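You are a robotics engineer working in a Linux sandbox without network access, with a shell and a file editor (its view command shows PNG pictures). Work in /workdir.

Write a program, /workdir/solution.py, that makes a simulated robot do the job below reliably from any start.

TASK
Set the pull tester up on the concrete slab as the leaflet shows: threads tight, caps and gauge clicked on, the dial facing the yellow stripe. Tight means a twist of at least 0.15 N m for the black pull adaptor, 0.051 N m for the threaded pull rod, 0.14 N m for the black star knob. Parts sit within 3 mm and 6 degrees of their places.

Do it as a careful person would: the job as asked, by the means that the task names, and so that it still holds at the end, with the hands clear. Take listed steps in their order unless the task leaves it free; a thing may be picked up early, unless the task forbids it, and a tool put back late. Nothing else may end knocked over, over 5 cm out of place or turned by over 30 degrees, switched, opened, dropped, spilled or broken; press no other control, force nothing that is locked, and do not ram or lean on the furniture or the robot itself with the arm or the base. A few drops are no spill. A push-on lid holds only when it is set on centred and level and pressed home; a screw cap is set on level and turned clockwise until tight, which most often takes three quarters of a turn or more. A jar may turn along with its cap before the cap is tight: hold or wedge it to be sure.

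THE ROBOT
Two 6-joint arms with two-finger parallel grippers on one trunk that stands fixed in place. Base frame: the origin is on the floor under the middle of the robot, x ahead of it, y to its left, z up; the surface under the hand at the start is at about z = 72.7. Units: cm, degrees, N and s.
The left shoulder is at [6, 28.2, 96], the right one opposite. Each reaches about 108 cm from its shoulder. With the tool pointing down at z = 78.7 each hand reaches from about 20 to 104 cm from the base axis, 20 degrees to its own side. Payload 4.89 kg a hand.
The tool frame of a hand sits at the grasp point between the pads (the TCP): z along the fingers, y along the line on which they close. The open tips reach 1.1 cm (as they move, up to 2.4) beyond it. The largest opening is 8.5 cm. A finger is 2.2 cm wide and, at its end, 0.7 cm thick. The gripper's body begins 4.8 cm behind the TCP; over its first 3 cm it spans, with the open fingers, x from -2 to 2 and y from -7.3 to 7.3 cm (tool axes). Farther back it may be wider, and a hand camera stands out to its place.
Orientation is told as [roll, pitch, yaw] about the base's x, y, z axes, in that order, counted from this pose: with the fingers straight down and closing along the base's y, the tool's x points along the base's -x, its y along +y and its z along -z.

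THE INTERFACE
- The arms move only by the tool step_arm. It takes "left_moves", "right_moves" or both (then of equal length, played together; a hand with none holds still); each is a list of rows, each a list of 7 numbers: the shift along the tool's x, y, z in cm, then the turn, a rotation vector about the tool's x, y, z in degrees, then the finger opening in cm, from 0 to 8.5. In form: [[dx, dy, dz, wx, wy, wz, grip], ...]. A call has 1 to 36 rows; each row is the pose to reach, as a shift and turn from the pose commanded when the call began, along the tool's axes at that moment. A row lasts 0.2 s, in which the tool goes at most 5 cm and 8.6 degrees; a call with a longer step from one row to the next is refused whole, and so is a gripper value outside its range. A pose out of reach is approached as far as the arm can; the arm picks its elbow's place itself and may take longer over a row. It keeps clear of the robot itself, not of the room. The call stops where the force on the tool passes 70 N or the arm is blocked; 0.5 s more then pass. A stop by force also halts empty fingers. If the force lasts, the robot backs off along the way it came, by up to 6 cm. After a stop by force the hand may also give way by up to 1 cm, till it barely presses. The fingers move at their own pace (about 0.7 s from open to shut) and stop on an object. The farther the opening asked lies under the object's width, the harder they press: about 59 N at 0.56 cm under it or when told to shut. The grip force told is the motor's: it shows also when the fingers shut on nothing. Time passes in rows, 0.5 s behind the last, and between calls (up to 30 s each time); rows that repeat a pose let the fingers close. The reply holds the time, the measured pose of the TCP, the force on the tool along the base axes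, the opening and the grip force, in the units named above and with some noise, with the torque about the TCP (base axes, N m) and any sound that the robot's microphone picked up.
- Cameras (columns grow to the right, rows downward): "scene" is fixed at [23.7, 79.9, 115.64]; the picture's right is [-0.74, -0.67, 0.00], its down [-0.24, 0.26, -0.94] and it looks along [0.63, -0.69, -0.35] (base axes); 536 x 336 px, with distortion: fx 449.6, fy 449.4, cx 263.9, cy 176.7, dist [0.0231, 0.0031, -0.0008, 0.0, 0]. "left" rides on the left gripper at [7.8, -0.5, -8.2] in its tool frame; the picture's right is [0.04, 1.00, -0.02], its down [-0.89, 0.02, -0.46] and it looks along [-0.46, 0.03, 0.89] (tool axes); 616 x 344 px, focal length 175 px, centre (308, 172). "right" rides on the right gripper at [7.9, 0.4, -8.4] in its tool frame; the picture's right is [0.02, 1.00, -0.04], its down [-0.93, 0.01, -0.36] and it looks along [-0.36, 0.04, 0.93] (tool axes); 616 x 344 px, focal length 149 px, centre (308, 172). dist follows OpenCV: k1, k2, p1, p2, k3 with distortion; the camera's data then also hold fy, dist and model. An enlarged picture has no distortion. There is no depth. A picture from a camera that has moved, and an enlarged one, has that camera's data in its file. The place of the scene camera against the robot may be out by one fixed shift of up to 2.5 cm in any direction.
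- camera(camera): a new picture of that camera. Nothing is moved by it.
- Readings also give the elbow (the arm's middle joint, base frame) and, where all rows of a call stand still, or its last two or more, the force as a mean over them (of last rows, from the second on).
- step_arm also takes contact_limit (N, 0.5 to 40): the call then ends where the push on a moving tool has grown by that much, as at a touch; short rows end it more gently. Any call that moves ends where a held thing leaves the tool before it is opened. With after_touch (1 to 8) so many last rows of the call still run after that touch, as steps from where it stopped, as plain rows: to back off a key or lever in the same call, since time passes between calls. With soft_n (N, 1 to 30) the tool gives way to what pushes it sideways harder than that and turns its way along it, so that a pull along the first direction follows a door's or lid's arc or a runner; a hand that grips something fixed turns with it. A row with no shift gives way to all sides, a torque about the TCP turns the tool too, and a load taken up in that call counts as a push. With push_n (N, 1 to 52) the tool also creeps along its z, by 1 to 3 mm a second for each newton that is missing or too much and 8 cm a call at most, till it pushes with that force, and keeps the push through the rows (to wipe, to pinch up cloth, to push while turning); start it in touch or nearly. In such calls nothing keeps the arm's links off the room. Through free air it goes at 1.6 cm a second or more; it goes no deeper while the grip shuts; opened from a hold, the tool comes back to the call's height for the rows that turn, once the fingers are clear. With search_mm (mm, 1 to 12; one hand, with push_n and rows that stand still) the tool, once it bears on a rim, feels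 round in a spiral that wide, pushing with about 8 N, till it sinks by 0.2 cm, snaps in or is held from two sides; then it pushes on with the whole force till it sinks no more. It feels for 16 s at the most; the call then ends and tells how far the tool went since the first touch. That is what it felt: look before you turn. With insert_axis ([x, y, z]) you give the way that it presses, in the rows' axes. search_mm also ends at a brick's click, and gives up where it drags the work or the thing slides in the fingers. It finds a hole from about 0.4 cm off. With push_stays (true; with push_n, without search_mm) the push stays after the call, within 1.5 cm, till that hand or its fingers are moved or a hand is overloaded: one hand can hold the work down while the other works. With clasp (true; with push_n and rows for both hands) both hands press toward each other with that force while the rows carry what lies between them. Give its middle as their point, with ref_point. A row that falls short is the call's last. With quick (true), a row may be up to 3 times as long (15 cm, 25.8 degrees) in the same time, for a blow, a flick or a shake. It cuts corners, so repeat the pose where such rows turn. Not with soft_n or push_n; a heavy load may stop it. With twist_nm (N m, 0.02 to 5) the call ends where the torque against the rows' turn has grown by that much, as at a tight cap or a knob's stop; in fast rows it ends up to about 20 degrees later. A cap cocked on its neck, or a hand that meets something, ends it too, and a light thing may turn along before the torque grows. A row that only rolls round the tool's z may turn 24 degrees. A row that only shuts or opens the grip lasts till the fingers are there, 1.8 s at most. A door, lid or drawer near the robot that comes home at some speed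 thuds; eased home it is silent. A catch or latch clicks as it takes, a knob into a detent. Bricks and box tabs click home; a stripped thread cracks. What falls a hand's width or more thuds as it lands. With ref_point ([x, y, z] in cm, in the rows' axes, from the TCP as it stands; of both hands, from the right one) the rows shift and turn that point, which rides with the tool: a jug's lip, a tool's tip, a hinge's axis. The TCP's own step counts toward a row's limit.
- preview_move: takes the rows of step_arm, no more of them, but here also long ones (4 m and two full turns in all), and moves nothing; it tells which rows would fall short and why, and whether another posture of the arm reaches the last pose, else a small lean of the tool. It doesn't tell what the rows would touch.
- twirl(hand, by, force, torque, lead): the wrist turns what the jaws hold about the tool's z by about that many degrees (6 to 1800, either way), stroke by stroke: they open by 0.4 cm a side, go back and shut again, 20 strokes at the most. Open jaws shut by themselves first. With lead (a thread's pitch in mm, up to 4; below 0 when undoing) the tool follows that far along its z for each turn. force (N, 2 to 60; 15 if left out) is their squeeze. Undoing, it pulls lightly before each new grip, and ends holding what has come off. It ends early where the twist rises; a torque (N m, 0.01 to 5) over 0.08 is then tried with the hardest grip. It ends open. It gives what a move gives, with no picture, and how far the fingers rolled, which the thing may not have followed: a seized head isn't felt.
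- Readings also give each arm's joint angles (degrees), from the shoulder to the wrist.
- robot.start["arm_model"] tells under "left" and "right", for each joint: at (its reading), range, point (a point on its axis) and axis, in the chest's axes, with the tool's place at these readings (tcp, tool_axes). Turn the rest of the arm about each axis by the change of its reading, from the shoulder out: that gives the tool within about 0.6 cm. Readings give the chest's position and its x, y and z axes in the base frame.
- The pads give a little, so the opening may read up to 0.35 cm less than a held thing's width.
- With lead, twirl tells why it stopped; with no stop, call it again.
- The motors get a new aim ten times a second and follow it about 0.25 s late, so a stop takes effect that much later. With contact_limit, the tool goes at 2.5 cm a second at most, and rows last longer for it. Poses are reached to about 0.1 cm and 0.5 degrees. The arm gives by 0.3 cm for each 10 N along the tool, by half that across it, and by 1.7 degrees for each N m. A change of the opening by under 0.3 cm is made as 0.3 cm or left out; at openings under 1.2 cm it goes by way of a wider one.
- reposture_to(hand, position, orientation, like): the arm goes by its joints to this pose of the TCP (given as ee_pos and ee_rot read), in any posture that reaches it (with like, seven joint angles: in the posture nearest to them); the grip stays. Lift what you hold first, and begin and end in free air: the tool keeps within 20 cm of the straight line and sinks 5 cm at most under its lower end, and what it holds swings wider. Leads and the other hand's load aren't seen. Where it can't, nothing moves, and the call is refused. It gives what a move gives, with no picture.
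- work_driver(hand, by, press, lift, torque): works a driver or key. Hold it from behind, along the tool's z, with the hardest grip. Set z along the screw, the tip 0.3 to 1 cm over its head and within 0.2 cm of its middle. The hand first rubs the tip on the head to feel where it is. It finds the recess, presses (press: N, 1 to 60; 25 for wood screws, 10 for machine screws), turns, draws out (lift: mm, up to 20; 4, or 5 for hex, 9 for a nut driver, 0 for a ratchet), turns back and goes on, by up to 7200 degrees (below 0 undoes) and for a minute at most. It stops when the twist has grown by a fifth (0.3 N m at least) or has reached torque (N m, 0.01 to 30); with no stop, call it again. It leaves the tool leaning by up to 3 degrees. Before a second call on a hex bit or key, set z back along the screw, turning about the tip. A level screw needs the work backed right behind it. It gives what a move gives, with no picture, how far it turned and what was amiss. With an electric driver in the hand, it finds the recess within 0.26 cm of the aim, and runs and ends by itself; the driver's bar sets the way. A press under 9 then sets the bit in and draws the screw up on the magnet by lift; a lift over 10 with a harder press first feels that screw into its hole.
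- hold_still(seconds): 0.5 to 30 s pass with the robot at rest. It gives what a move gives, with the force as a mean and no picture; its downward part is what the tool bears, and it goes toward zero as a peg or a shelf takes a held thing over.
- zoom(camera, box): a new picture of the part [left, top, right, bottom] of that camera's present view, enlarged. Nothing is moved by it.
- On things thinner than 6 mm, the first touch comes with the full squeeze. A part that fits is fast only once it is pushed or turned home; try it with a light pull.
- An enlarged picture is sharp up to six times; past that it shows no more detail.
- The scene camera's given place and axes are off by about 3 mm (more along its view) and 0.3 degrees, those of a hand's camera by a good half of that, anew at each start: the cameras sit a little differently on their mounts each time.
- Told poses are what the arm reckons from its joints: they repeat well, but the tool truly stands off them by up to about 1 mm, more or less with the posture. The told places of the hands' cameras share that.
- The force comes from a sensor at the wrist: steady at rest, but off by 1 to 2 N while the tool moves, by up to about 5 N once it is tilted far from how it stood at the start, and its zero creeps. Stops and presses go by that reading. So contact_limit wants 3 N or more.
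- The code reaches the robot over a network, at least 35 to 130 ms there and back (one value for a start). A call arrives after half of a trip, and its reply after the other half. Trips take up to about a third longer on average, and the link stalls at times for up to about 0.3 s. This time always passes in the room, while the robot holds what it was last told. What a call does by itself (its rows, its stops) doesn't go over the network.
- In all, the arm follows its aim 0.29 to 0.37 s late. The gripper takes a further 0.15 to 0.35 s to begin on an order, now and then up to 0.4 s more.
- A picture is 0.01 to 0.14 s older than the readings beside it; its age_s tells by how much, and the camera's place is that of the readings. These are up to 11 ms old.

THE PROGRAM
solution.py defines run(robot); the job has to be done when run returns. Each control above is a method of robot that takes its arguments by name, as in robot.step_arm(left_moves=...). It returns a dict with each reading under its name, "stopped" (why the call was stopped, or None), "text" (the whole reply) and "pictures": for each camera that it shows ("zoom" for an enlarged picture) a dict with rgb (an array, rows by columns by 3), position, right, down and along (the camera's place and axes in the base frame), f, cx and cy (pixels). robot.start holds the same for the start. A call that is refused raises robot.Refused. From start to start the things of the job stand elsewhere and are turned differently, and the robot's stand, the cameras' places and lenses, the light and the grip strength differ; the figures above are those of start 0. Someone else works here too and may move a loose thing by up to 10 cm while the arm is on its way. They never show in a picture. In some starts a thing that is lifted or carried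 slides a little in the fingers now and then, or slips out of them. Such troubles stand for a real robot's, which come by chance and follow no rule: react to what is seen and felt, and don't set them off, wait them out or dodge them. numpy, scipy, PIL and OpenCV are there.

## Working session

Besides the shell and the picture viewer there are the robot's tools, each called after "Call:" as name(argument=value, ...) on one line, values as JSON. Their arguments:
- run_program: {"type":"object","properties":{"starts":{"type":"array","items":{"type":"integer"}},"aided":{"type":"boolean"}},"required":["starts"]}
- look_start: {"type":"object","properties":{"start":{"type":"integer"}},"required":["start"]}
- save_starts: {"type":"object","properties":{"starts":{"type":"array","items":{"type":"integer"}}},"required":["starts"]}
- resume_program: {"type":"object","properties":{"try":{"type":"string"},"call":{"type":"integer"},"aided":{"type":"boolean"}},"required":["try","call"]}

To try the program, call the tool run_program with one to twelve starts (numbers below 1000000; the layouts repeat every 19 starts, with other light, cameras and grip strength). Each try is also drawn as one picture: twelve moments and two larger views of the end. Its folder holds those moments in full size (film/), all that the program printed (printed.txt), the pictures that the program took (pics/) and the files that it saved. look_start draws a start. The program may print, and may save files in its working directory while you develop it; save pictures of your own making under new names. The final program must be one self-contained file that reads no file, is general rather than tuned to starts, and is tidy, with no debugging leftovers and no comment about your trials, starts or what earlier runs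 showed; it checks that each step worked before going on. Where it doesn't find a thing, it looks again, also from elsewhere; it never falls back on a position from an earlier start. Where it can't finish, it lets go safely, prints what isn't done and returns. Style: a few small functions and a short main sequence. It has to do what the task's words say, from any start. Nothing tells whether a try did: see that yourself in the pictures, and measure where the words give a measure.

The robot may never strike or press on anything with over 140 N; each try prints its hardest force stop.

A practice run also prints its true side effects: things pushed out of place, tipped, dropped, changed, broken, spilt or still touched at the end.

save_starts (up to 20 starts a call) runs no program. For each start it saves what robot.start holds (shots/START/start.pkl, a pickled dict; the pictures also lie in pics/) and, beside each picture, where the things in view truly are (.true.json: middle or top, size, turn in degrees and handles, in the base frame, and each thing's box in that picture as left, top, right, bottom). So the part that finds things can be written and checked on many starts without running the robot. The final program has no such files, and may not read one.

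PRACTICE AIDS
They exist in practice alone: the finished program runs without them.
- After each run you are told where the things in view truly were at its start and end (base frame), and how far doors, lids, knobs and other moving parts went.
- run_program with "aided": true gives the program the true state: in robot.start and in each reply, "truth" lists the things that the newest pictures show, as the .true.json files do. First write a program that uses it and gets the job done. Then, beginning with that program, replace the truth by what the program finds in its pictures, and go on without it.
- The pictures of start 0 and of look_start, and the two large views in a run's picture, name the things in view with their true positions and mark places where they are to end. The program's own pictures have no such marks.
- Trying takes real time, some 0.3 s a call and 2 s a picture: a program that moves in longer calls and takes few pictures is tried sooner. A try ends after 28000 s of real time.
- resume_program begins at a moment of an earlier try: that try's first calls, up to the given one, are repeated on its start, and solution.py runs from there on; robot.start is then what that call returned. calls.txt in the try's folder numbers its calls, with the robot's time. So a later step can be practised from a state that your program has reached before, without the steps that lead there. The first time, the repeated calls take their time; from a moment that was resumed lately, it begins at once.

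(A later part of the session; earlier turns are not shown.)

```bash
cd /workdir && cat src/b_shapes.py src/c_vision.py src/d_search.py src/e_calib.py
```

```text
# ---------------------------------------------------------------- shapes

def lathe(*profile, sides=24, lobes=0.0, at=SAME):
    """A body of revolution, as a stack of rings, from (radius, height) pairs. A single ring is just a mark."""
    angles = np.linspace(0, 2 * np.pi, sides, endpoint=False)
    section = np.exp(1j * angles) * (1 + lobes * np.cos(6 * angles)) / np.cos(np.pi / sides)
    return carry(at, [np.c_[r * section.real, r * section.imag, np.full(sides, z)] for r, z in profile])


def block(half_x, half_y, *heights, at=SAME):
    return carry(at, [[(a * half_x, b * half_y, z) for a, b in ((1, 1), (-1, 1), (-1, -1), (1, -1))] for z in heights])


def edge_points(rings):
    """Points on a body's edges: each with a second one just ahead, and its normal if it lies on a round wall."""
    walls = unit(rings - rings.mean(1, keepdims=True)) * (rings.shape[1] > 8)
    lines = [(a, b, 0 * a) for ring in rings for a, b in zip(ring, np.roll(ring, 1, 0))]
    lines += [line for k in range(len(rings) - 1) for line in zip(rings[k], rings[k + 1], walls[k])
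              if norm(line[1] - line[0]) > 0.6]
    for a, b, normal in lines:
        count = int(np.clip(norm(b - a) / 0.25, 1, 40))
        for point in np.linspace(a, b, 2 * count + 1)[1::2]:
            yield point, point + 0.01 * unit(b - a), normal


def planes_around(corners):
    """The planes of a convex body's faces, and some more that touch its edges and corners."""
    bevels = unit(np.array([way for way in product((-1, 0, 1), repeat=3) if any(way)]))
    normals = np.unique(np.vstack([ConvexHull(corners).equations[:, :3], bevels]).round(4), axis=0)
    return np.c_[normals, -(corners @ normals.T).max(0)]


class Shape:
    """A thing's form: convex bodies to keep clear of, and edges to know it by."""

    def __init__(self, bodies, size=1.0):
        self.bodies = bodies = [body * size for body in bodies]
        self.edges = np.array([point for body in bodies for point in edge_points(body)])
        self.points = self.edges[:, 0]
        self.middle = (self.points.min(0) + self.points.max(0)) / 2
        self.radius = norm(self.points - self.middle, axis=1).max()
        self.hulls = [planes_around(body.reshape(-1, 3)) for body in bodies if len(body) > 1]

    def outline(self, pose, eye):
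        """The edges that can be seen from the eye, as pairs of points in the shape's own axes."""
        rays = unit(carry(inv(pose), eye) - self.points)
        along = unit(self.edges[:, 1] - self.points)
        seen = abs((self.edges[:, 2] * rays).sum(1)) <= 0.13 * norm(np.cross(along, rays), axis=1)
        for hull in self.hulls:
            slope = rays @ hull[:, :3].T + 1e-9
            crossing = -(self.points @ hull[:, :3].T + hull[:, 3] + 0.01) / slope
            seen &= np.where(slope > 0, crossing, 99).min(1) - np.where(slope < 0, crossing, 0).max(1) < 0.35
        return self.edges[seen, :2]


def twice(body):
    return [body, carry(turn(z=180), body)]


def bore(radius, *heights, x=0.0, y=0.0):
    return [lathe((radius, z), at=shift(x, y)) for z in heights]


SLAB = [block(12, 8.5, -6, 0), block(11, 0.9, 0, at=shift(y=-7.1)), lathe((.6, 0), (.6, 1.18), (.48, 1.3)),
        *twice(lathe((.4, 0), (.4, 1.47), (.27, 1.6), at=shift(3.8)))]
BOARD = [block(12.5, 11.5, 0, .9), block(10.5, 1.4, .9, 2.7, at=shift(y=8.5)),
         *(lathe(*step, at=shift(x, .5)) for x in (-8.5, -2, 4.5)
           for step in ([(1, .9), (1, 1.7)], [(.55, 1.7), (.55, 2.6)]))]
LEAFLET = [block(21, 15, .3, at=turn(x=61) @ shift(y=15.3))]
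LEAFLET_PROP = [np.vstack([LEAFLET[0], block(21, 10, 0, at=shift(y=9.5))])]
PLATE = [block(8.5, 2.7, 0, 1.2), *bore(1.68, 0, 1.2),
         *(ring for x, r in ((3.8, .43), (6.8, .63)) for side in (1, -1) for ring in bore(r, 0, 1.2, x=side * x))]
BRIDGE = [block(8.5, 2.7, 0, 1.6), *twice(block(.25, 2, 1.6, 2.1, at=shift(2.45))),
          *bore(.7, 0, 1.6), *bore(.65, 0, 1.6, x=6.8), *bore(.65, 0, 1.6, x=-6.8)]
CELL = [block(2, 2, 0, 2.8), block(2.55, .8, 0, 1.4, at=shift(4.55)), lathe((.9, 1.4), (.9, 2.8), at=shift(6.2)),
        *bore(.71, 0, 2.8), *bore(.56, 2.8, x=6.2)]
ADAPTOR = [lathe((1.35, 0), (1.35, .45)), lathe((.95, .45), (.95, 3.2), sides=6), *bore(.66, 0, 3.2)]
ROD = [lathe((.55, 0), (.55, 1.1)), lathe((.95, 1.1), (.95, 2.1), sides=6), lathe((.58, 2.1), (.58, 12.1), (.5, 12.2)),
       *bore(.58, 7.6)]
LEG = [lathe((.6, 0), (.6, 1.1)), lathe((1.1, 1.1), (1.1, 6.9)), lathe((.6, 6.9), (.6, 9.25), (.48, 9.4))]
CAP = [lathe((1.08, 0), (1.08, 1.4), (.8, 1.7)), *bore(.64, 0), *bore(1.08, .93)]
WASHER = [lathe((1.58, 0), (1.58, .5)), *bore(.68, 0, .5)]
CAGE = [lathe((1.58, 0), (1.58, .55)), *bore(.68, 0, .55),
        *(lathe((.2, .55), sides=6, at=turn(z=a) @ shift(1.12)) for a in range(0, 360, 36))]
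KNOB = [lathe((1.25, 0), (1.25, 1.4)), *bore(.66, 0),
        lathe((2.3, 1.4), (2.58, 1.7), (2.58, 2.9), (2.3, 3.2), sides=48, lobes=.062)]
GAUGE = [lathe((.5, -4.8), (.5, -3.7)), lathe((.8, -3.7), (.8, -2.45)),
         lathe((2.35, -1.1), (2.5, -.9), (2.5, 1.1), sides=36, at=turn(y=90))]

PEGS = [(x, .5, 1.7) for x in (-8.5, -2, 4.5)]
RACK = [(x, 8.5, 1.6) for x in (-9, -3.5, 2)]
BLACK, STEEL, BRASS = (-.8, .05, -.05), (.25, .05, -.08), (.15, .22, -.45)
RED, BLUE = (-.5, 1, 0), (-.5, -.3, .3)


@dataclass
class Kind:
    bodies: list
    colour: tuple
    period: int         # the turn about its axis after which it looks and grips the same
    grips: list         # where the pads may close on it, the best place first
    rests: list         # how it may lie on a level top: its tilts about y, from upright to upside down
    mouth: float        # how far over its seat it first meets what it goes on
    play: float = 0.3   # how far over its seat it may be when it is let go
    spin: int = 15      # the turn about its axis after which it fits its seat again
    holders: tuple = ()  # its places on the parts board
    twist: float = 0.0  # N m to screw it down with
    clicks: bool = False
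    brass: slice = None  # those of its bodies that tell by their colour which way it points


def across(width, z, x=0.0, yaw=0.0, roll=0.0):
    """A place where the pads may close on a part, along y, and its width there."""
    return shift(x, 0, z) @ turn(z=yaw) @ turn(x=roll), width


ROUND, FLAT, SIDE, OVER = 5, 0, 90, 180
KINDS = {
    "foot plate": Kind(PLATE, STEEL, 180, [across(5.4, .6, x) for x in (0, 4, 7)], [FLAT], 1.6, spin=180),
    "adaptor": Kind(ADAPTOR, BLACK, 60, [across(1.9, 2.2), across(2.1, 2.2, yaw=30)], [FLAT, 98, OVER], 1.3, 1.6,
                    twist=0.32),
    "pull rod": Kind(ROD, STEEL, ROUND, [across(1.16, z) for z in (10.3, 6.5)], [92], 1.4, 1.7, holders=RACK,
                     twist=0.13),
    "leg": Kind(LEG, STEEL, ROUND, [across(2.2, z) for z in (5.4, 3.2)], [SIDE], 1.1, holders=RACK),
    "bridge": Kind(BRIDGE, RED, 180, [across(5.4, .8, x) for x in (3.5, 6, 0)], [FLAT, SIDE, OVER], 7.3, spin=180),
    "cap": Kind(CAP, BLACK, ROUND, [across(2.2, .8)], [FLAT, SIDE, OVER], .9, .5, clicks=True),
    "load cell": Kind(CELL, BLUE, 360, [across(4, 1.6)], [FLAT, -SIDE, OVER], 5.7, spin=360),
    "washer": Kind(WASHER, STEEL, ROUND, [across(3.2, .25)], [FLAT], 2.9, 1.0, holders=PEGS),
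    "ball cage": Kind(CAGE, BRASS, 36, [across(3.2, .25)], [FLAT], 2.4, 1.0, holders=PEGS),
    "star knob": Kind(KNOB, BLACK, 60, [across(4.75, 2.3, yaw=30)], [FLAT, 52, SIDE, OVER], 1.5, 1.9, twist=0.32),
    "gauge": Kind(GAUGE, STEEL, 360, [across(5, -.3), *(across(5, 0, roll=roll) for roll in (35, -35, 60, -60)),
                                      across(7.3, -1.15, roll=90)],
                  [SIDE, -SIDE], 1.1, .5, clicks=True, brass=slice(2)),
}
SEATS = [("foot plate", 0, 0, 0), ("adaptor", 0, 0, 0), ("pull rod", 0, 0, 2.1), ("leg", -6.8, 0, .1),
         ("leg", 6.8, 0, .1), ("bridge", 0, 0, 7), ("cap", -6.8, 0, 8.6), ("cap", 6.8, 0, 8.6),
         ("load cell", 0, 0, 8.6), ("washer", 0, 0, 11.4), ("ball cage", 0, 0, 11.9), ("washer", 0, 0, 12.5),
         ("star knob", 0, 0, 13), ("gauge", 0, -6.2, 15.1)]
FACING_STRIPE = ("load cell", "gauge")


@dataclass(eq=False)
class Thing:
    shape: Shape
    pose: np.ndarray = None
    name: str = ""
    kind: Kind = None
    seat: np.ndarray = None  # in the slab's axes

    @property
    def middle(self):
        return carry(self.pose, self.shape.middle)


class Room:
    """The space that some things take up."""

    def __init__(self, things):
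        hulls = [hull @ inv(thing.pose) for thing in things if thing.pose is not None for hull in thing.shape.hulls]
        self.planes = np.float32(np.vstack(hulls).T)
        self.firsts = np.cumsum([0] + [len(hull) for hull in hulls[:-1]])

    def gaps(self, points, radii=0.0):
        heights = np.float32(points) @ self.planes[:3] + self.planes[3]
        return np.maximum.reduceat(heights, self.firsts, axis=1).min(1) - radii

    def top(self, x, y):
        column = np.linspace((x, y, 70), (x, y, 100), 1201)
        return column[self.gaps(column) < 0.012, 2].max()


# ---------------------------------------------------------------- pictures

def blur(image, sigma):
    return cv2.GaussianBlur(np.float32(image), (0, 0), sigma)


def sample(image, pixels):
    return cv2.remap(image, np.float32(pixels), None, cv2.INTER_LINEAR)


def slopes(rgb):
    smooth = np.log(blur(rgb, 0.9) + 15)
    return [cv2.Sobel(smooth, cv2.CV_32F, *order, scale=1 / 8) for order in ((1, 0), (0, 1))]


def edge_map(rgb, sigma):
    """Edges as vectors of doubled angle, so that it doesn't matter which side is the brighter one."""
    du, dv = slopes(rgb)
    field = np.dstack([(du * du - dv * dv).sum(-1), (2 * du * dv).sum(-1)])
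    return blur(field / (norm(field, axis=-1, keepdims=True) + 0.045 ** 2), sigma)


def doubled(directions):
    """What edge_map holds on a line that runs in this direction."""
    x, y = np.moveaxis(unit(directions), -1, 0)
    return np.stack([y * y - x * x, -2 * x * y], -1)


def level_grid(centre, half, per_cm):
    xs, ys = (np.arange(-h, h, 1 / per_cm) + c for c, h in zip(centre, np.broadcast_to(half, 2)))
    return np.stack(np.broadcast_arrays(xs[None], ys[:, None], centre[2]), -1)


class View:
    """A picture with its camera. The mount corrects the camera's told place."""

    def __init__(self, picture, mount=SAME):
        self.rgb = picture["rgb"]
        self.size = np.array(self.rgb.shape[1::-1])
        self.f, self.centre = picture["f"], np.array([picture["cx"], picture["cy"]]) - 0.5
        self.told = shift(*picture["position"])
        axes = np.column_stack([picture[key] for key in ("right", "down", "along")])
        self.told[:3, :3] = Rotation.from_matrix(axes).as_matrix()
        self.pose = self.told @ mount
        self.slopes = slopes(self.rgb)

    @property
    def eye(self):
        return self.pose[:3, 3]

    def per_cm(self, point):
        return self.f / norm(point - self.eye)

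    def project(self, points):
        local = carry(inv(self.pose), points)
        return self.centre + self.f * local[..., :2] / np.maximum(local[..., 2:], 0.1)

    def shows(self, points):
        pixels = self.project(points)
        return np.all((pixels > 3) & (pixels < self.size - 4), axis=-1)

    def on_level(self, pixels, z):
        rays = (pixels - self.centre) / self.f @ self.pose[:3, :2].T + self.pose[:3, 2]
        return self.eye + rays * (z - self.eye[2]) / rays[..., 2:]


# ---------------------------------------------------------------- matching shapes to pictures

def edge_offsets(view, pairs, spread):
    """For each outline point: its normal in the picture, how far off an edge lies along it, and how clearly."""
    pixels = view.project(pairs)
    normal = unit(pixels[:, 1] - pixels[:, 0])[:, ::-1] * (1, -1)
    width = max(spread * view.per_cm(pairs[:, 0].mean(0)), 0.9)
    steps = np.arange(-3 * width, 3 * width, 0.25 if width < 3 else 0.5)
    probes = pixels[:, :1] + normal[:, None] * steps[:, None]
    du, dv = (sample(slope, probes) for slope in view.slopes)
    nu, nv = np.float32(normal).T[..., None, None]
    strength = np.maximum(norm(du * nu + dv * nv, axis=-1) - norm(du * nv - dv * nu, axis=-1), 0)
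    strength = ndimage.gaussian_filter1d(strength, 2)
    peaks = strength * (strength == ndimage.maximum_filter1d(strength, 5))
    votes = peaks ** 2 / (peaks ** 2 + 0.04 ** 2) * np.exp(-0.5 * (steps / width) ** 2)
    return normal, votes @ steps / (votes.sum(1) + 1e-6), votes.max(1), width


def fit(views, shape, pose, freedom, reach=0.25):
    """Draws a shape onto the pictures' edges. Gives its pose and the share of its outline that was found.

    Freedom is the likely error in x, y, z, in the turns about these, and in size."""
    def moved(x):
        x = x * freedom
        return about(middle, shift(*x[:3]) @ turn(*x[3:6]) @ np.diag([1 + x[6]] * 3 + [1])) @ pose

    middle, x = carry(pose, shape.middle), np.zeros(7)
    outlines = [shape.outline(pose, view.eye) for view in views]
    shown = [view.shows(carry(pose, outline[:, 0])) for view, outline in zip(views, outlines)]
    outlines = [outline[inside] if inside.mean() > 0.3 else outline for outline, inside in zip(outlines, shown)]
    for spread in np.geomspace(reach, 0.02, 12):
        rows, wanted = [np.eye(7)], [-x]
        trials = [moved(x + step) for step in np.eye(8, 7, -1) * 0.01]
        for view, outline in zip(views, outlines):
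            placed = np.array([carry(trial, outline) for trial in trials])
            normal, offset, weight, width = edge_offsets(view, placed[0], spread)
            pixels, gain = view.project(placed[:, :, 0]), np.sqrt(weight) / width
            rows.append((((pixels[1:] - pixels[0]) * normal).sum(-1) * 100 * gain).T)
            wanted.append(offset * gain)
        x += np.linalg.lstsq(np.vstack(rows), np.concatenate(wanted), rcond=None)[0]
    found = [edge_offsets(view, carry(moved(x), outline), 0.05)[2].mean() for view, outline in zip(views, outlines)]
    return moved(x), np.mean(sorted(found)[-3:])


def best_pose(views, outline, poses):
    """The pose in which an outline lies best on the pictures' edges."""
    poses, outline, score = np.array(poses), outline[::len(outline) // 250 + 1], 0
    for view in views:
        pixels = view.project(np.einsum("pij,nkj->pnki", poses[:, :3, :3], outline) + poses[:, None, None, :3, 3])
        field = edge_map(view.rgb, 0.1 * view.per_cm(poses[0, :3, 3]))
        score = score + (sample(field, pixels[:, :, 0]) * doubled(pixels[:, :, 1] - pixels[:, :, 0])).sum((1, 2))
    return poses[np.argmax(score)]


class Area:
    """The edges that several views show on a stretch of the table, less those of known things."""

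    def __init__(self, views, centre, half, per_cm=6, known=()):
        self.views, self.per_cm, self.layers, self.fields = views, per_cm, {}, []
        self.grid, self.margin = level_grid(centre, half, per_cm), int(max(90, 10 * per_cm))
        for view in views:
            pixels, fresh = view.project(self.grid), np.ones(self.grid.shape[:2], np.uint8)
            for thing in known:
                outline = view.project(carry(thing.pose, thing.shape.outline(thing.pose, view.eye)[:, 0]))
                for x, y, _ in (view.on_level(outline, centre[2]) - self.grid[0, 0]) * per_cm:
                    cv2.circle(fresh, (round(x), round(y)), round(0.35 * per_cm), 0, -1)
            edges = edge_map(sample(blur(view.rgb, 0.1 + 0.3 * view.per_cm(centre) / per_cm), pixels), 0.7)
            share = ndimage.minimum_filter(view.shows(self.grid), 5) * unit(view.eye - self.grid)[..., 2] ** 2
            self.fields.append(np.float32(np.dstack([edges * fresh[..., None], np.ones_like(fresh)]) * share[..., None]))

    def layer(self, z):
        """The views' edges as they fall together at this height."""
        if z not in self.layers:
            total, corner = 0, self.grid[0, 0]
            for view, field in zip(self.views, self.fields):
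                ratio = (view.eye[2] - z) / (view.eye[2] - corner[2])
                zoom = np.c_[ratio * np.eye(2), (1 - ratio) * (view.eye - corner)[:2] * self.per_cm]
                total = total + cv2.warpAffine(field, zoom, field.shape[1::-1])
            self.layers[z] = [np.pad(total[..., k] / (total[..., 2] + 0.3), self.margin) for k in (0, 1)]
        return self.layers[z]

    def match(self, outline):
        """For each place, how well the outline lies on edges there."""
        score, runs = np.zeros(self.grid.shape[:2], np.float32), (outline[:, 1] - outline[:, 0])[:, :2]
        corners, heights = self.margin + np.round(outline[:, 0, :2] * self.per_cm), np.round(outline[:, 0, 2] * 2) / 2
        for (x, y), z, wanted in zip(np.int32(corners).tolist(), heights.tolist(), doubled(runs).tolist()):
            for plane, amount in zip(self.layer(z), wanted):
                score = cv2.scaleAdd(plane[y:y + score.shape[0], x:x + score.shape[1]], amount, score)
        return score / len(outline)

    def spots(self, shape, rests, span, count):
        """The poses in which a shape most likely lies here: like one of the given ones, turned by up to the span."""
        best, which, poses = -np.inf, 0, []
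        for rest in rests:
            outline = carry(rest, shape.outline(rest, carry(rest, shape.middle) + 40 * UP))
            outline = outline[abs(unit(outline[:, 1] - outline[:, 0])[:, 2]) < 0.9]
            outline = outline[::len(outline) // 90 + 1]
            step = 130 / self.per_cm / norm(outline[:, 0, :2], axis=1).max()
            for yaw in np.arange(0, span, step):
                poses.append(turn(z=yaw) @ rest)
                score = self.match(carry(turn(z=yaw), outline))
                best, which = np.maximum(best, score), np.where(score > best, len(poses) - 1, which)
        peaks = np.flatnonzero(best == ndimage.maximum_filter(best, 9))
        peaks = peaks[np.argsort(-best.flat[peaks])[:count]]
        return [shift(*self.grid.reshape(-1, 3)[peak, :2]) @ poses[which.flat[peak]] for peak in peaks]

    def nearest(self, point):
        return sorted((view for view in self.views if view.shows(point)), key=lambda view: norm(view.eye - point))[:4]


def colour(views, shape, pose):
    """A thing's lightness against its surroundings, its redness and its blueness, as logarithms."""
    points = carry(pose, shape.middle + 0.75 * (shape.points - shape.middle))
    tints = []
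    for view in views:
        red, green, blue = np.log(sample(view.rgb, view.project(points[None]))[0, view.shows(points)] + 8.0).T
        tints += zip(green - np.log(np.median(view.rgb[::4, ::4, 1]) + 8), red - green, blue - green)
    return np.median(tints or [(9, 9, 9)], 0)


def yellowest(views, shape, poses):
    return sorted(poses, key=lambda pose: colour(views, shape, pose)[2])


# ---------------------------------------------------------------- how a hand's camera truly sits

def speckles(view, grid):
    grey = np.log(sample(view.rgb, view.project(grid)).mean(-1) + 8)
    spots = blur(grey, 1.2) - blur(grey, 4)
    plain = ndimage.maximum_filter(blur(abs(spots), 5), 9) < 0.05
    return np.clip(spots, -0.1, 0.1) * plain


def match_speckles(one, other, centre):
    """The pixels in which two views show the same patches of the concrete."""
    grid = level_grid(centre, 8, 30)
    first, second, pairs = speckles(one, grid), speckles(other, grid), []
    for i, j in product(range(30, 420, 30), repeat=2):
        patch = first[i:i + 45, j:j + 45]
        if np.mean(patch == 0) < 0.1:
            score = cv2.matchTemplate(second[i - 30:i + 75, j - 30:j + 75], patch, cv2.TM_CCOEFF_NORMED)
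            if score.max() > 0.65:
                y, x = np.array(ndimage.center_of_mass(np.maximum(score - 0.8 * score.max(), 0))) / 30 - 1
                pairs.append(grid[i + 22, j + 22] + [(0, 0, 0), (x, y, 0)])
    pairs = np.reshape(pairs, (-1, 2, 3))
    return one, one.project(pairs[:, 0]), other, other.project(pairs[:, 1])


def solve_mount(views, centre):
    """The correction of the camera's place under which all views agree on the slab's top."""
    def misfit(x):
        for view in views:
            view.pose = view.told @ shift(*x[:3]) @ turn(*x[3:])
        gaps = [(u.on_level(a, centre[2]) - v.on_level(b, centre[2]))[:, :2] for u, a, v, b in matches]
        return np.r_[np.concatenate(gaps).ravel(), x * 0.03]

    x = np.zeros(6)
    for spread in (0.05, 0.01):
        matches = [match_speckles(views[k], views[k - 1], centre) for k in range(len(views))]
        x = optimize.least_squares(misfit, x, loss="cauchy", f_scale=spread).x
        misfit(x)
    return shift(*x[:3]) @ turn(*x[3:])
```

```bash
cd /workdir && cat src/g_bench.py
```

```text
# ---------------------------------------------------------------- the bench, and getting about on it

class Bench:
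    """What is known of the workplace."""

    def __init__(self, robot):
        self.hands = [Hand(robot, "left"), Hand(robot, "right")]
        self.busy, self.sighted_by = self.hands[0], None
        self.size, self.slab, self.board = 1.0, None, None
        self.fixtures = [Thing(Shape([block(200, 200, 0, 200)]), SAME)]  # until it is seen, no way is known to be free
        self.parts, self.ground = [], None

    @property
    def table(self):
        return self.slab.pose[2, 3] - 6 * self.size

    def things(self, *without):
        return [thing for thing in self.fixtures + self.parts if thing not in without]

    def room(self, *without):
        return Room(self.things(*without))

    def tester(self):
        return [self.slab, *filter(self.seated, self.parts)]

    def summit(self):
        return np.r_[self.slab.pose[:2, 3], max(carry(t.pose, t.shape.points)[:, 2].max() for t in self.tester())]

    def seated(self, part):
        """Whether a part stands on its seat, though maybe not yet screwed or pressed down."""
        if part.pose is None:
            return False
        off = inv(self.slab.pose @ part.seat) @ part.pose
        square = off[2, 2] > 0.99 and (bearing(off[:, 0]) + 8) % part.kind.spin < 16
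        return square and norm(off[:2, 3]) < 0.45 and -0.3 < off[2, 3] < part.kind.play * self.size + 0.1


def at_height(pose, z):
    return shift(z=z - pose[2, 3]) @ pose


def route(hand, goal, opening, room):
    """Up, across and down again, as low as the hand and its load stay clear of things."""
    def least_gap(start, end):
        return min(min(room.gaps(*hand.spheres(pose, opening)).min(), room.gaps(carry(pose, load)).min(initial=9))
                   for pose in hand.path(start, end, 1.5))

    load = carry(hand.load.held, hand.load.shape.points[::8]) if hand.load else np.zeros((0, 3))
    for rise in range(0, 30, 2):
        z = max(hand.pose[2, 3], goal[2, 3]) + rise
        over_start, over_goal = (hand.within_reach(at_height(pose, z)) for pose in (hand.pose, goal))
        if z >= HIGH or least_gap(over_start, over_goal) > 1.8:
            break
    return over_start, over_goal


def travel(bench, hand, goal, opening):
    """Takes a hand to a pose in free air, once the other hand is out of its way. The fingers move after it has risen."""
    if bench.busy is not hand:
        travel(bench, bench.busy, bench.busy.home, WIDE)
    bench.busy = hand
    for corner in route(hand, goal, opening, bench.room()):
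        if norm(corner - hand.pose) > 0.2 and norm(corner - goal) > 0.01:
            hand.move(corner)
        hand.opening = opening
    hand.move(goal)
    if norm(hand.pose - goal) > 0.6:
        raise Trouble(f"the {hand.name} hand fell short of its goal")


# ---------------------------------------------------------------- finding things

ON_LEVEL = np.array([.3, .3, 0, 0, 0, 3, 0])
ANYHOW = np.array([.3, .3, .3, 3, 3, 3, 0])
UNSIZED = np.array([1, 1, 0, 0, 0, 4, .04])


def survey(bench):
    """Pictures of the table from high above. They go farther out only once the slab shows where the table is."""
    xs, ys, views = np.array([38, 56, 74]), np.array([29, 10, -10, -29]), []
    if bench.slab:
        xs, ys = bench.slab.pose[0, 3] + np.array([-16, -2, 12, 26]), bench.slab.pose[1, 3] + np.array([30, 8, -15, -38])
    for hand, columns in zip(bench.hands, (ys[:2], ys[:1:-1])):
        for x, y in zip([*xs, *xs[::-1]], np.repeat(columns, len(xs))):
            travel(bench, hand, hand.within_reach(shift(x, y, HIGH) @ DOWNWARD, lean=1), WIDE)
            views.append(hand.zoom(np.tile(hand.lens.size, 2) * (.21, 0, .79, .58)))
    return views


def find_fixture(area, bodies, sizes, rests, period):
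    """The pose and size in which a large thing best matches the pictures, and how well."""
    found = []
    for size, rest in product(sizes, rests):
        shape = Shape(bodies, size)
        for pose in area.spots(shape, [rest], period, 2):
            views = area.nearest(pose[:3, 3])
            if views:
                pose, quality = fit(views, shape, pose, UNSIZED + np.eye(7)[2] * (len(rests) > 1), reach=0.8)
                grown = norm(pose[:3, 0])
                found.append((pose @ np.diag([1 / grown] * 3 + [1]), size * grown, quality))
    return max(found, key=lambda entry: entry[2], default=(None, 1, 0))


def measure_slab(bench, hand):
    """Feels the slab's height, corrects the hand's camera on its speckles, and measures it with that camera."""
    slab = bench.slab.pose
    spot = min(carry(slab, list(product((-8, 8), (-4, 4), [0]))), key=lambda point: norm(point - hand.base))
    touch = shift(*spot + tip(0) * UP) @ DOWNWARD
    travel(bench, hand, shift(z=1.5) @ touch, 0)
    if not hand.move(shift(z=-1.2) @ touch, pace=0.15, contact_limit=3.5):
        raise Trouble("the slab isn't where it seemed to be")
    slab = at_height(slab, hand.pose[2, 3] - tip(0) - 0.06)
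    hand.move(shift(z=7) @ touch)
    hand.opening, centre, views = WIDE, slab[:3, 3], []
    for yaw, height, out in ((-100, 7, 3), (-10, 7, 0), (120, 7, 2), (60, 9, 8), (0, 14, 9)):
        pose = shift(*centre) @ turn(z=yaw - 15 * hand.side) @ shift(out, 0, height) @ DOWNWARD
        hand.move(hand.within_reach(pose, lean=1))
        views.append(hand.look(centre, 5.5))
    hand.mount = solve_mount(views, centre)
    pose, quality = fit(views + [hand.look(centre, 14)], bench.slab.shape, slab, UNSIZED, reach=0.4)
    if quality < 0.25:
        raise Trouble("the slab isn't where it seemed to be")
    grown = norm(pose[:3, 0])
    bench.slab.pose = pose @ np.diag([1 / grown] * 3 + [1])
    return bench.size * grown


def follow_slab(bench, views, area=None):
    """Measures anew where the slab stands with all that is on it, and gives how it has moved."""
    things, before = bench.tester(), bench.slab.pose
    whole = Shape([carry(inv(before) @ thing.pose, body) for thing in things for body in thing.shape.bodies])
    starts = [before] + (area.spots(whole, [shift(z=before[2, 3])], 360, 2) if area else [])
    pose, quality = max((fit(views, whole, start, ON_LEVEL, reach=0.5) for start in starts), key=lambda result: result[1])
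    if quality < 0.22:
        raise Trouble("the slab isn't where it was")
    motion = min(pose, pose @ turn(z=180), key=lambda other: norm(other - before)) @ inv(before)
    for thing in things:
        thing.pose = motion @ thing.pose
    return motion


def sight_slab(bench, hand):
    """Checks on the slab from where a hand is, since a light push shifts it."""
    bench.sighted_by = hand
    return follow_slab(bench, [hand.look((bench.slab.middle + bench.summit()) / 2 - 1.5 * UP, 12)])


def look_over_slab(bench, hand):
    travel(bench, hand, hand.within_reach(shift(*bench.summit() + (4, 0, 6)) @ DOWNWARD, lean=1), WIDE)
    return sight_slab(bench, hand)


def find_slab(bench, views):
    area = Area(views, np.array([65, 3, 79]), (42, 36), per_cm=2)
    pose, bench.size, quality = find_fixture(area, SLAB, (.94, 1, 1.06), [shift(z=78), shift(z=79.7)], 360)
    if quality < 0.3:
        raise Trouble("the slab wasn't found")
    pose = yellowest(views, Shape(SLAB[1:2], bench.size), [pose, pose @ turn(z=180)])[0]
    bench.slab = Thing(Shape(SLAB, bench.size), pose)
    bench.fixtures = [bench.slab]


def find_surroundings(bench, views):
    """The table, the parts board, and the leaflet that stands behind the slab."""
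    centre, level = np.r_[bench.slab.pose[:2, 3], bench.table], shift(z=bench.table)
    bench.fixtures.append(Thing(Shape([block(200, 200, -9, 0)]), level))
    pose = find_fixture(Area(views, centre, (35, 55), per_cm=3), BOARD, [bench.size], [level], 360)[0]
    bench.board = Thing(Shape(BOARD, bench.size), pose)
    area = Area(views, centre + (26, 15, 0), (20, 44), per_cm=3)
    pose, size, _ = find_fixture(area, LEAFLET, np.arange(.93, 1.08, .024), [level @ turn(z=-102)], 24)
    bench.fixtures += [bench.board, Thing(Shape(LEAFLET + LEAFLET_PROP, size * 1.01), pose)]


def resting(shape, tilt, z):
    """The pose of a tilted shape that has its middle over the origin and its lowest point at this height."""
    pose = turn(y=tilt) @ shift(*-shape.middle)
    return shift(z=z - carry(pose, shape.points)[:, 2].min()) @ pose


def guesses(bench, area, part, tilts):
    """Poses in which a part might be, each with whether it would rest there in the usual way."""
    kind, shape = part.kind, part.shape
    for place in kind.holders:
        yield bench.board.pose @ shift(*np.multiply(place, bench.size)), True
    if all(map(bench.seated, bench.parts[:bench.parts.index(part)])):
        for rise in (0, .4, .8, 1.2) if kind.twist else [0]:
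            yield bench.slab.pose @ part.seat @ shift(z=rise), True
    floor = bench.room(*(other for other in bench.parts if not bench.seated(other)))
    tops = [carry(thing.pose, thing.shape.bodies[0][-1, 0])[2]
            for thing in [bench.board, *bench.tester()] if thing.shape.bodies[0].shape[1] == 4]
    for tilt in tilts:
        usual = tilt in kind.rests or -tilt in kind.rests
        rests = [resting(shape, tilt, z) for z in (bench.table, *tops)]
        for pose in area.spots(shape, rests, max(kind.period, 180 * bool(tilt % 180)), 4 if usual else 1):
            if len(tilts) > 1:
                yield pose, False
            if usual:
                points = carry(pose, shape.points)
                yield shift(z=floor.top(*points.mean(0)[:2]) - points[:, 2].min()) @ pose, True


def dial_forward(views, shape, pose):
    """The gauge's pose, turned about its stem so that x points out of the face with the dial's black hub in it."""
    view = max(views, key=lambda view: abs(unit(carry(inv(pose), view.eye))[0]))
    side = np.sign(carry(inv(pose), view.eye)[0])
    face = pose @ shift(side * shape.points[:, 0].max()) @ turn(y=90)
    grey = sample(view.rgb, view.project(carry(face, level_grid([0, 0, 0], 0.7, 20)))).mean(-1)
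    return pose if (np.percentile(grey, 2) < 0.6 * np.median(grey)) == (side > 0) else pose @ turn(z=180)


def refine(views, part, pose):
    """Fits a part near a guess, trying it in all turns about the vertical."""
    shape, brass = part.shape, part.kind.brass
    pose = fit(views, shape, pose, ON_LEVEL)[0]
    pivot = pose[:3, 3] if part.kind.period == 360 else carry(pose, shape.middle)
    starts, spins = [pose], [about(pivot, turn(z=yaw)) @ pose for yaw in range(0, 360, 3)]
    if brass and pose[2, 2] < 0.9:
        starts, spins = [], yellowest(views, Shape(shape.bodies[brass]), spins)[:5]
    starts.append(best_pose(views, shape.outline(pose, pivot + 99 * UP), spins))
    pose, quality = max((fit(views, shape, start, ON_LEVEL) for start in starts), key=lambda result: result[1])
    return dial_forward(views, shape, pose) if brass else pose, quality


def judge(views, room, part, pose, usual):
    """Refines a guess, and scores it by its edges and its colour. It may neither float nor lie inside something."""
    if usual:
        pose, score = refine(views, part, pose)
    else:
        pose, score = fit(views, part.shape, fit(views, part.shape, pose, 2 * ANYHOW)[0], ANYHOW)
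        score -= 0.05 + 0.3 * max(abs(room.gaps(carry(pose, part.shape.points)).min() - 0.5) - 0.7, 0)
    leeway = np.add((.55, .15, .15), .3 * abs(part.kind.colour[1]))
    return pose, score - np.maximum(abs(colour(views, part.shape, pose) - part.kind.colour) - leeway, 0).sum()


def matches(bench, area, part, tilts):
    """The poses that a part may have in an area, away from the other parts, with their scores; the best first."""
    others = [other for other in bench.parts if other.pose is not None and not bench.seated(other)]
    found, room = [], bench.room()
    for pose, usual in guesses(bench, area, part, tilts):
        middle = carry(pose, part.shape.middle)
        views = area.nearest(middle)
        if views and all(norm(other.middle - middle) > 1.2 for other in others):
            found.append(judge(views, room, part, pose, usual))
    return sorted(found, key=lambda match: -match[1])


def circle(bench, point, radius):
    """Pictures of a place from four sides, taken from over the stretch of the table where the parts were laid out."""
    hand, views = min(bench.hands, key=lambda hand: norm(hand.base - point)), []
    middle = np.clip(point[:2] + (5, 0), (38, min(bench.ground[:, 1].min(), -33) + 7), bench.ground.max(0) - (8, 0))
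    for step in ((-8, -7), (8, -7), (8, 7), (-8, 7)):
        travel(bench, hand, hand.within_reach(shift(*middle + step, HIGH) @ DOWNWARD, lean=1), WIDE)
        views.append(hand.look(point, radius))
    return views


def sightings(bench, part, place):
    """Looks for a part around a place, in any posture, and then closely at what is most like it."""
    known = [bench.slab, bench.board, *(other for other in bench.parts if other.pose is not None)]
    tilts = {wrap(sign * tilt - 1) + 1 for tilt in part.kind.rests for sign in (1, -1)}
    most = 75 if tilts == {FLAT} else 180
    tilts |= {tilt for tilt in range(-most, most + 1, 15) if all(abs(wrap(tilt - rest)) > 8 for rest in tilts)}
    centre, radius = np.r_[place, bench.table], part.shape.radius + 2
    found = matches(bench, Area(circle(bench, centre, 17), centre, (18, 24), 5, known), part, tilts)
    middles = [carry(pose, part.shape.middle) for pose, score in found if score > 0.2]
    for _ in range(2):
        if middles:
            area = Area(circle(bench, middles[0], radius + 1), middles[0], radius, 40 / radius, known)
            yield from matches(bench, area, part, tilts)[:1]
            middles = [middle for middle in middles if norm(middle - middles[0]) > 3]


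def seek(bench, part, point):
    """Finds a part that was moved or has fallen: first near a point, then farther off as long as there is doubt."""
    stretches = bench.slab.pose[:2, 3] + list(product((-22, 4, 30), (-42, -4, 34)))
    best, best_score, enough = None, 0.27, 0.5
    for place in [point[:2], *sorted(stretches, key=lambda stretch: norm(stretch - point[:2]))]:
        for pose, score in sightings(bench, part, place):
            if score > best_score:
                best, best_score = pose, score
            if score > enough:
                break
        enough = max(enough - 0.04, 0.32)
        if best_score > enough:
            break
    part.pose = best


def list_parts(size):
    return [Thing(Shape(KINDS[name].bodies, size), None, name, KINDS[name],
                  shift(*np.multiply(place, size)) @ turn(z=-90 * (name in FACING_STRIPE))) for name, *place in SEATS]


def take_stock(bench):
    """Finds the slab, its surroundings and the parts."""
    for hand in bench.hands:
        hand.move(at_height(hand.pose, HIGH))
        hand.move(hand.home)
    find_slab(bench, survey(bench))
    bench.size = np.mean([measure_slab(bench, hand) for hand in reversed(bench.hands)])
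    bench.slab.shape = Shape(SLAB, bench.size)
    views = survey(bench)
    find_surroundings(bench, views)
    bench.parts = list_parts(bench.size)
    area = Area(views, np.array([65, 0, bench.table]), (48, 66))
    for part in sorted(bench.parts, key=lambda part: -part.shape.radius):
        found = matches(bench, area, part, [] if part.kind.holders else part.kind.rests[:1])
        part.pose = next((pose for pose, score in found if score > 0.38), None)
    bench.ground = places = np.array([part.middle[:2] for part in [bench.slab, *bench.parts] if part.pose is not None])
    beyond = Shape([block(100, 100, 0, 200)])
    bench.fixtures += [Thing(beyond, shift(100 + places[:, 0].max() + 18)),
                       Thing(beyond, shift(60, min(places[:, 1].min(), -33) - 119.5))]
```

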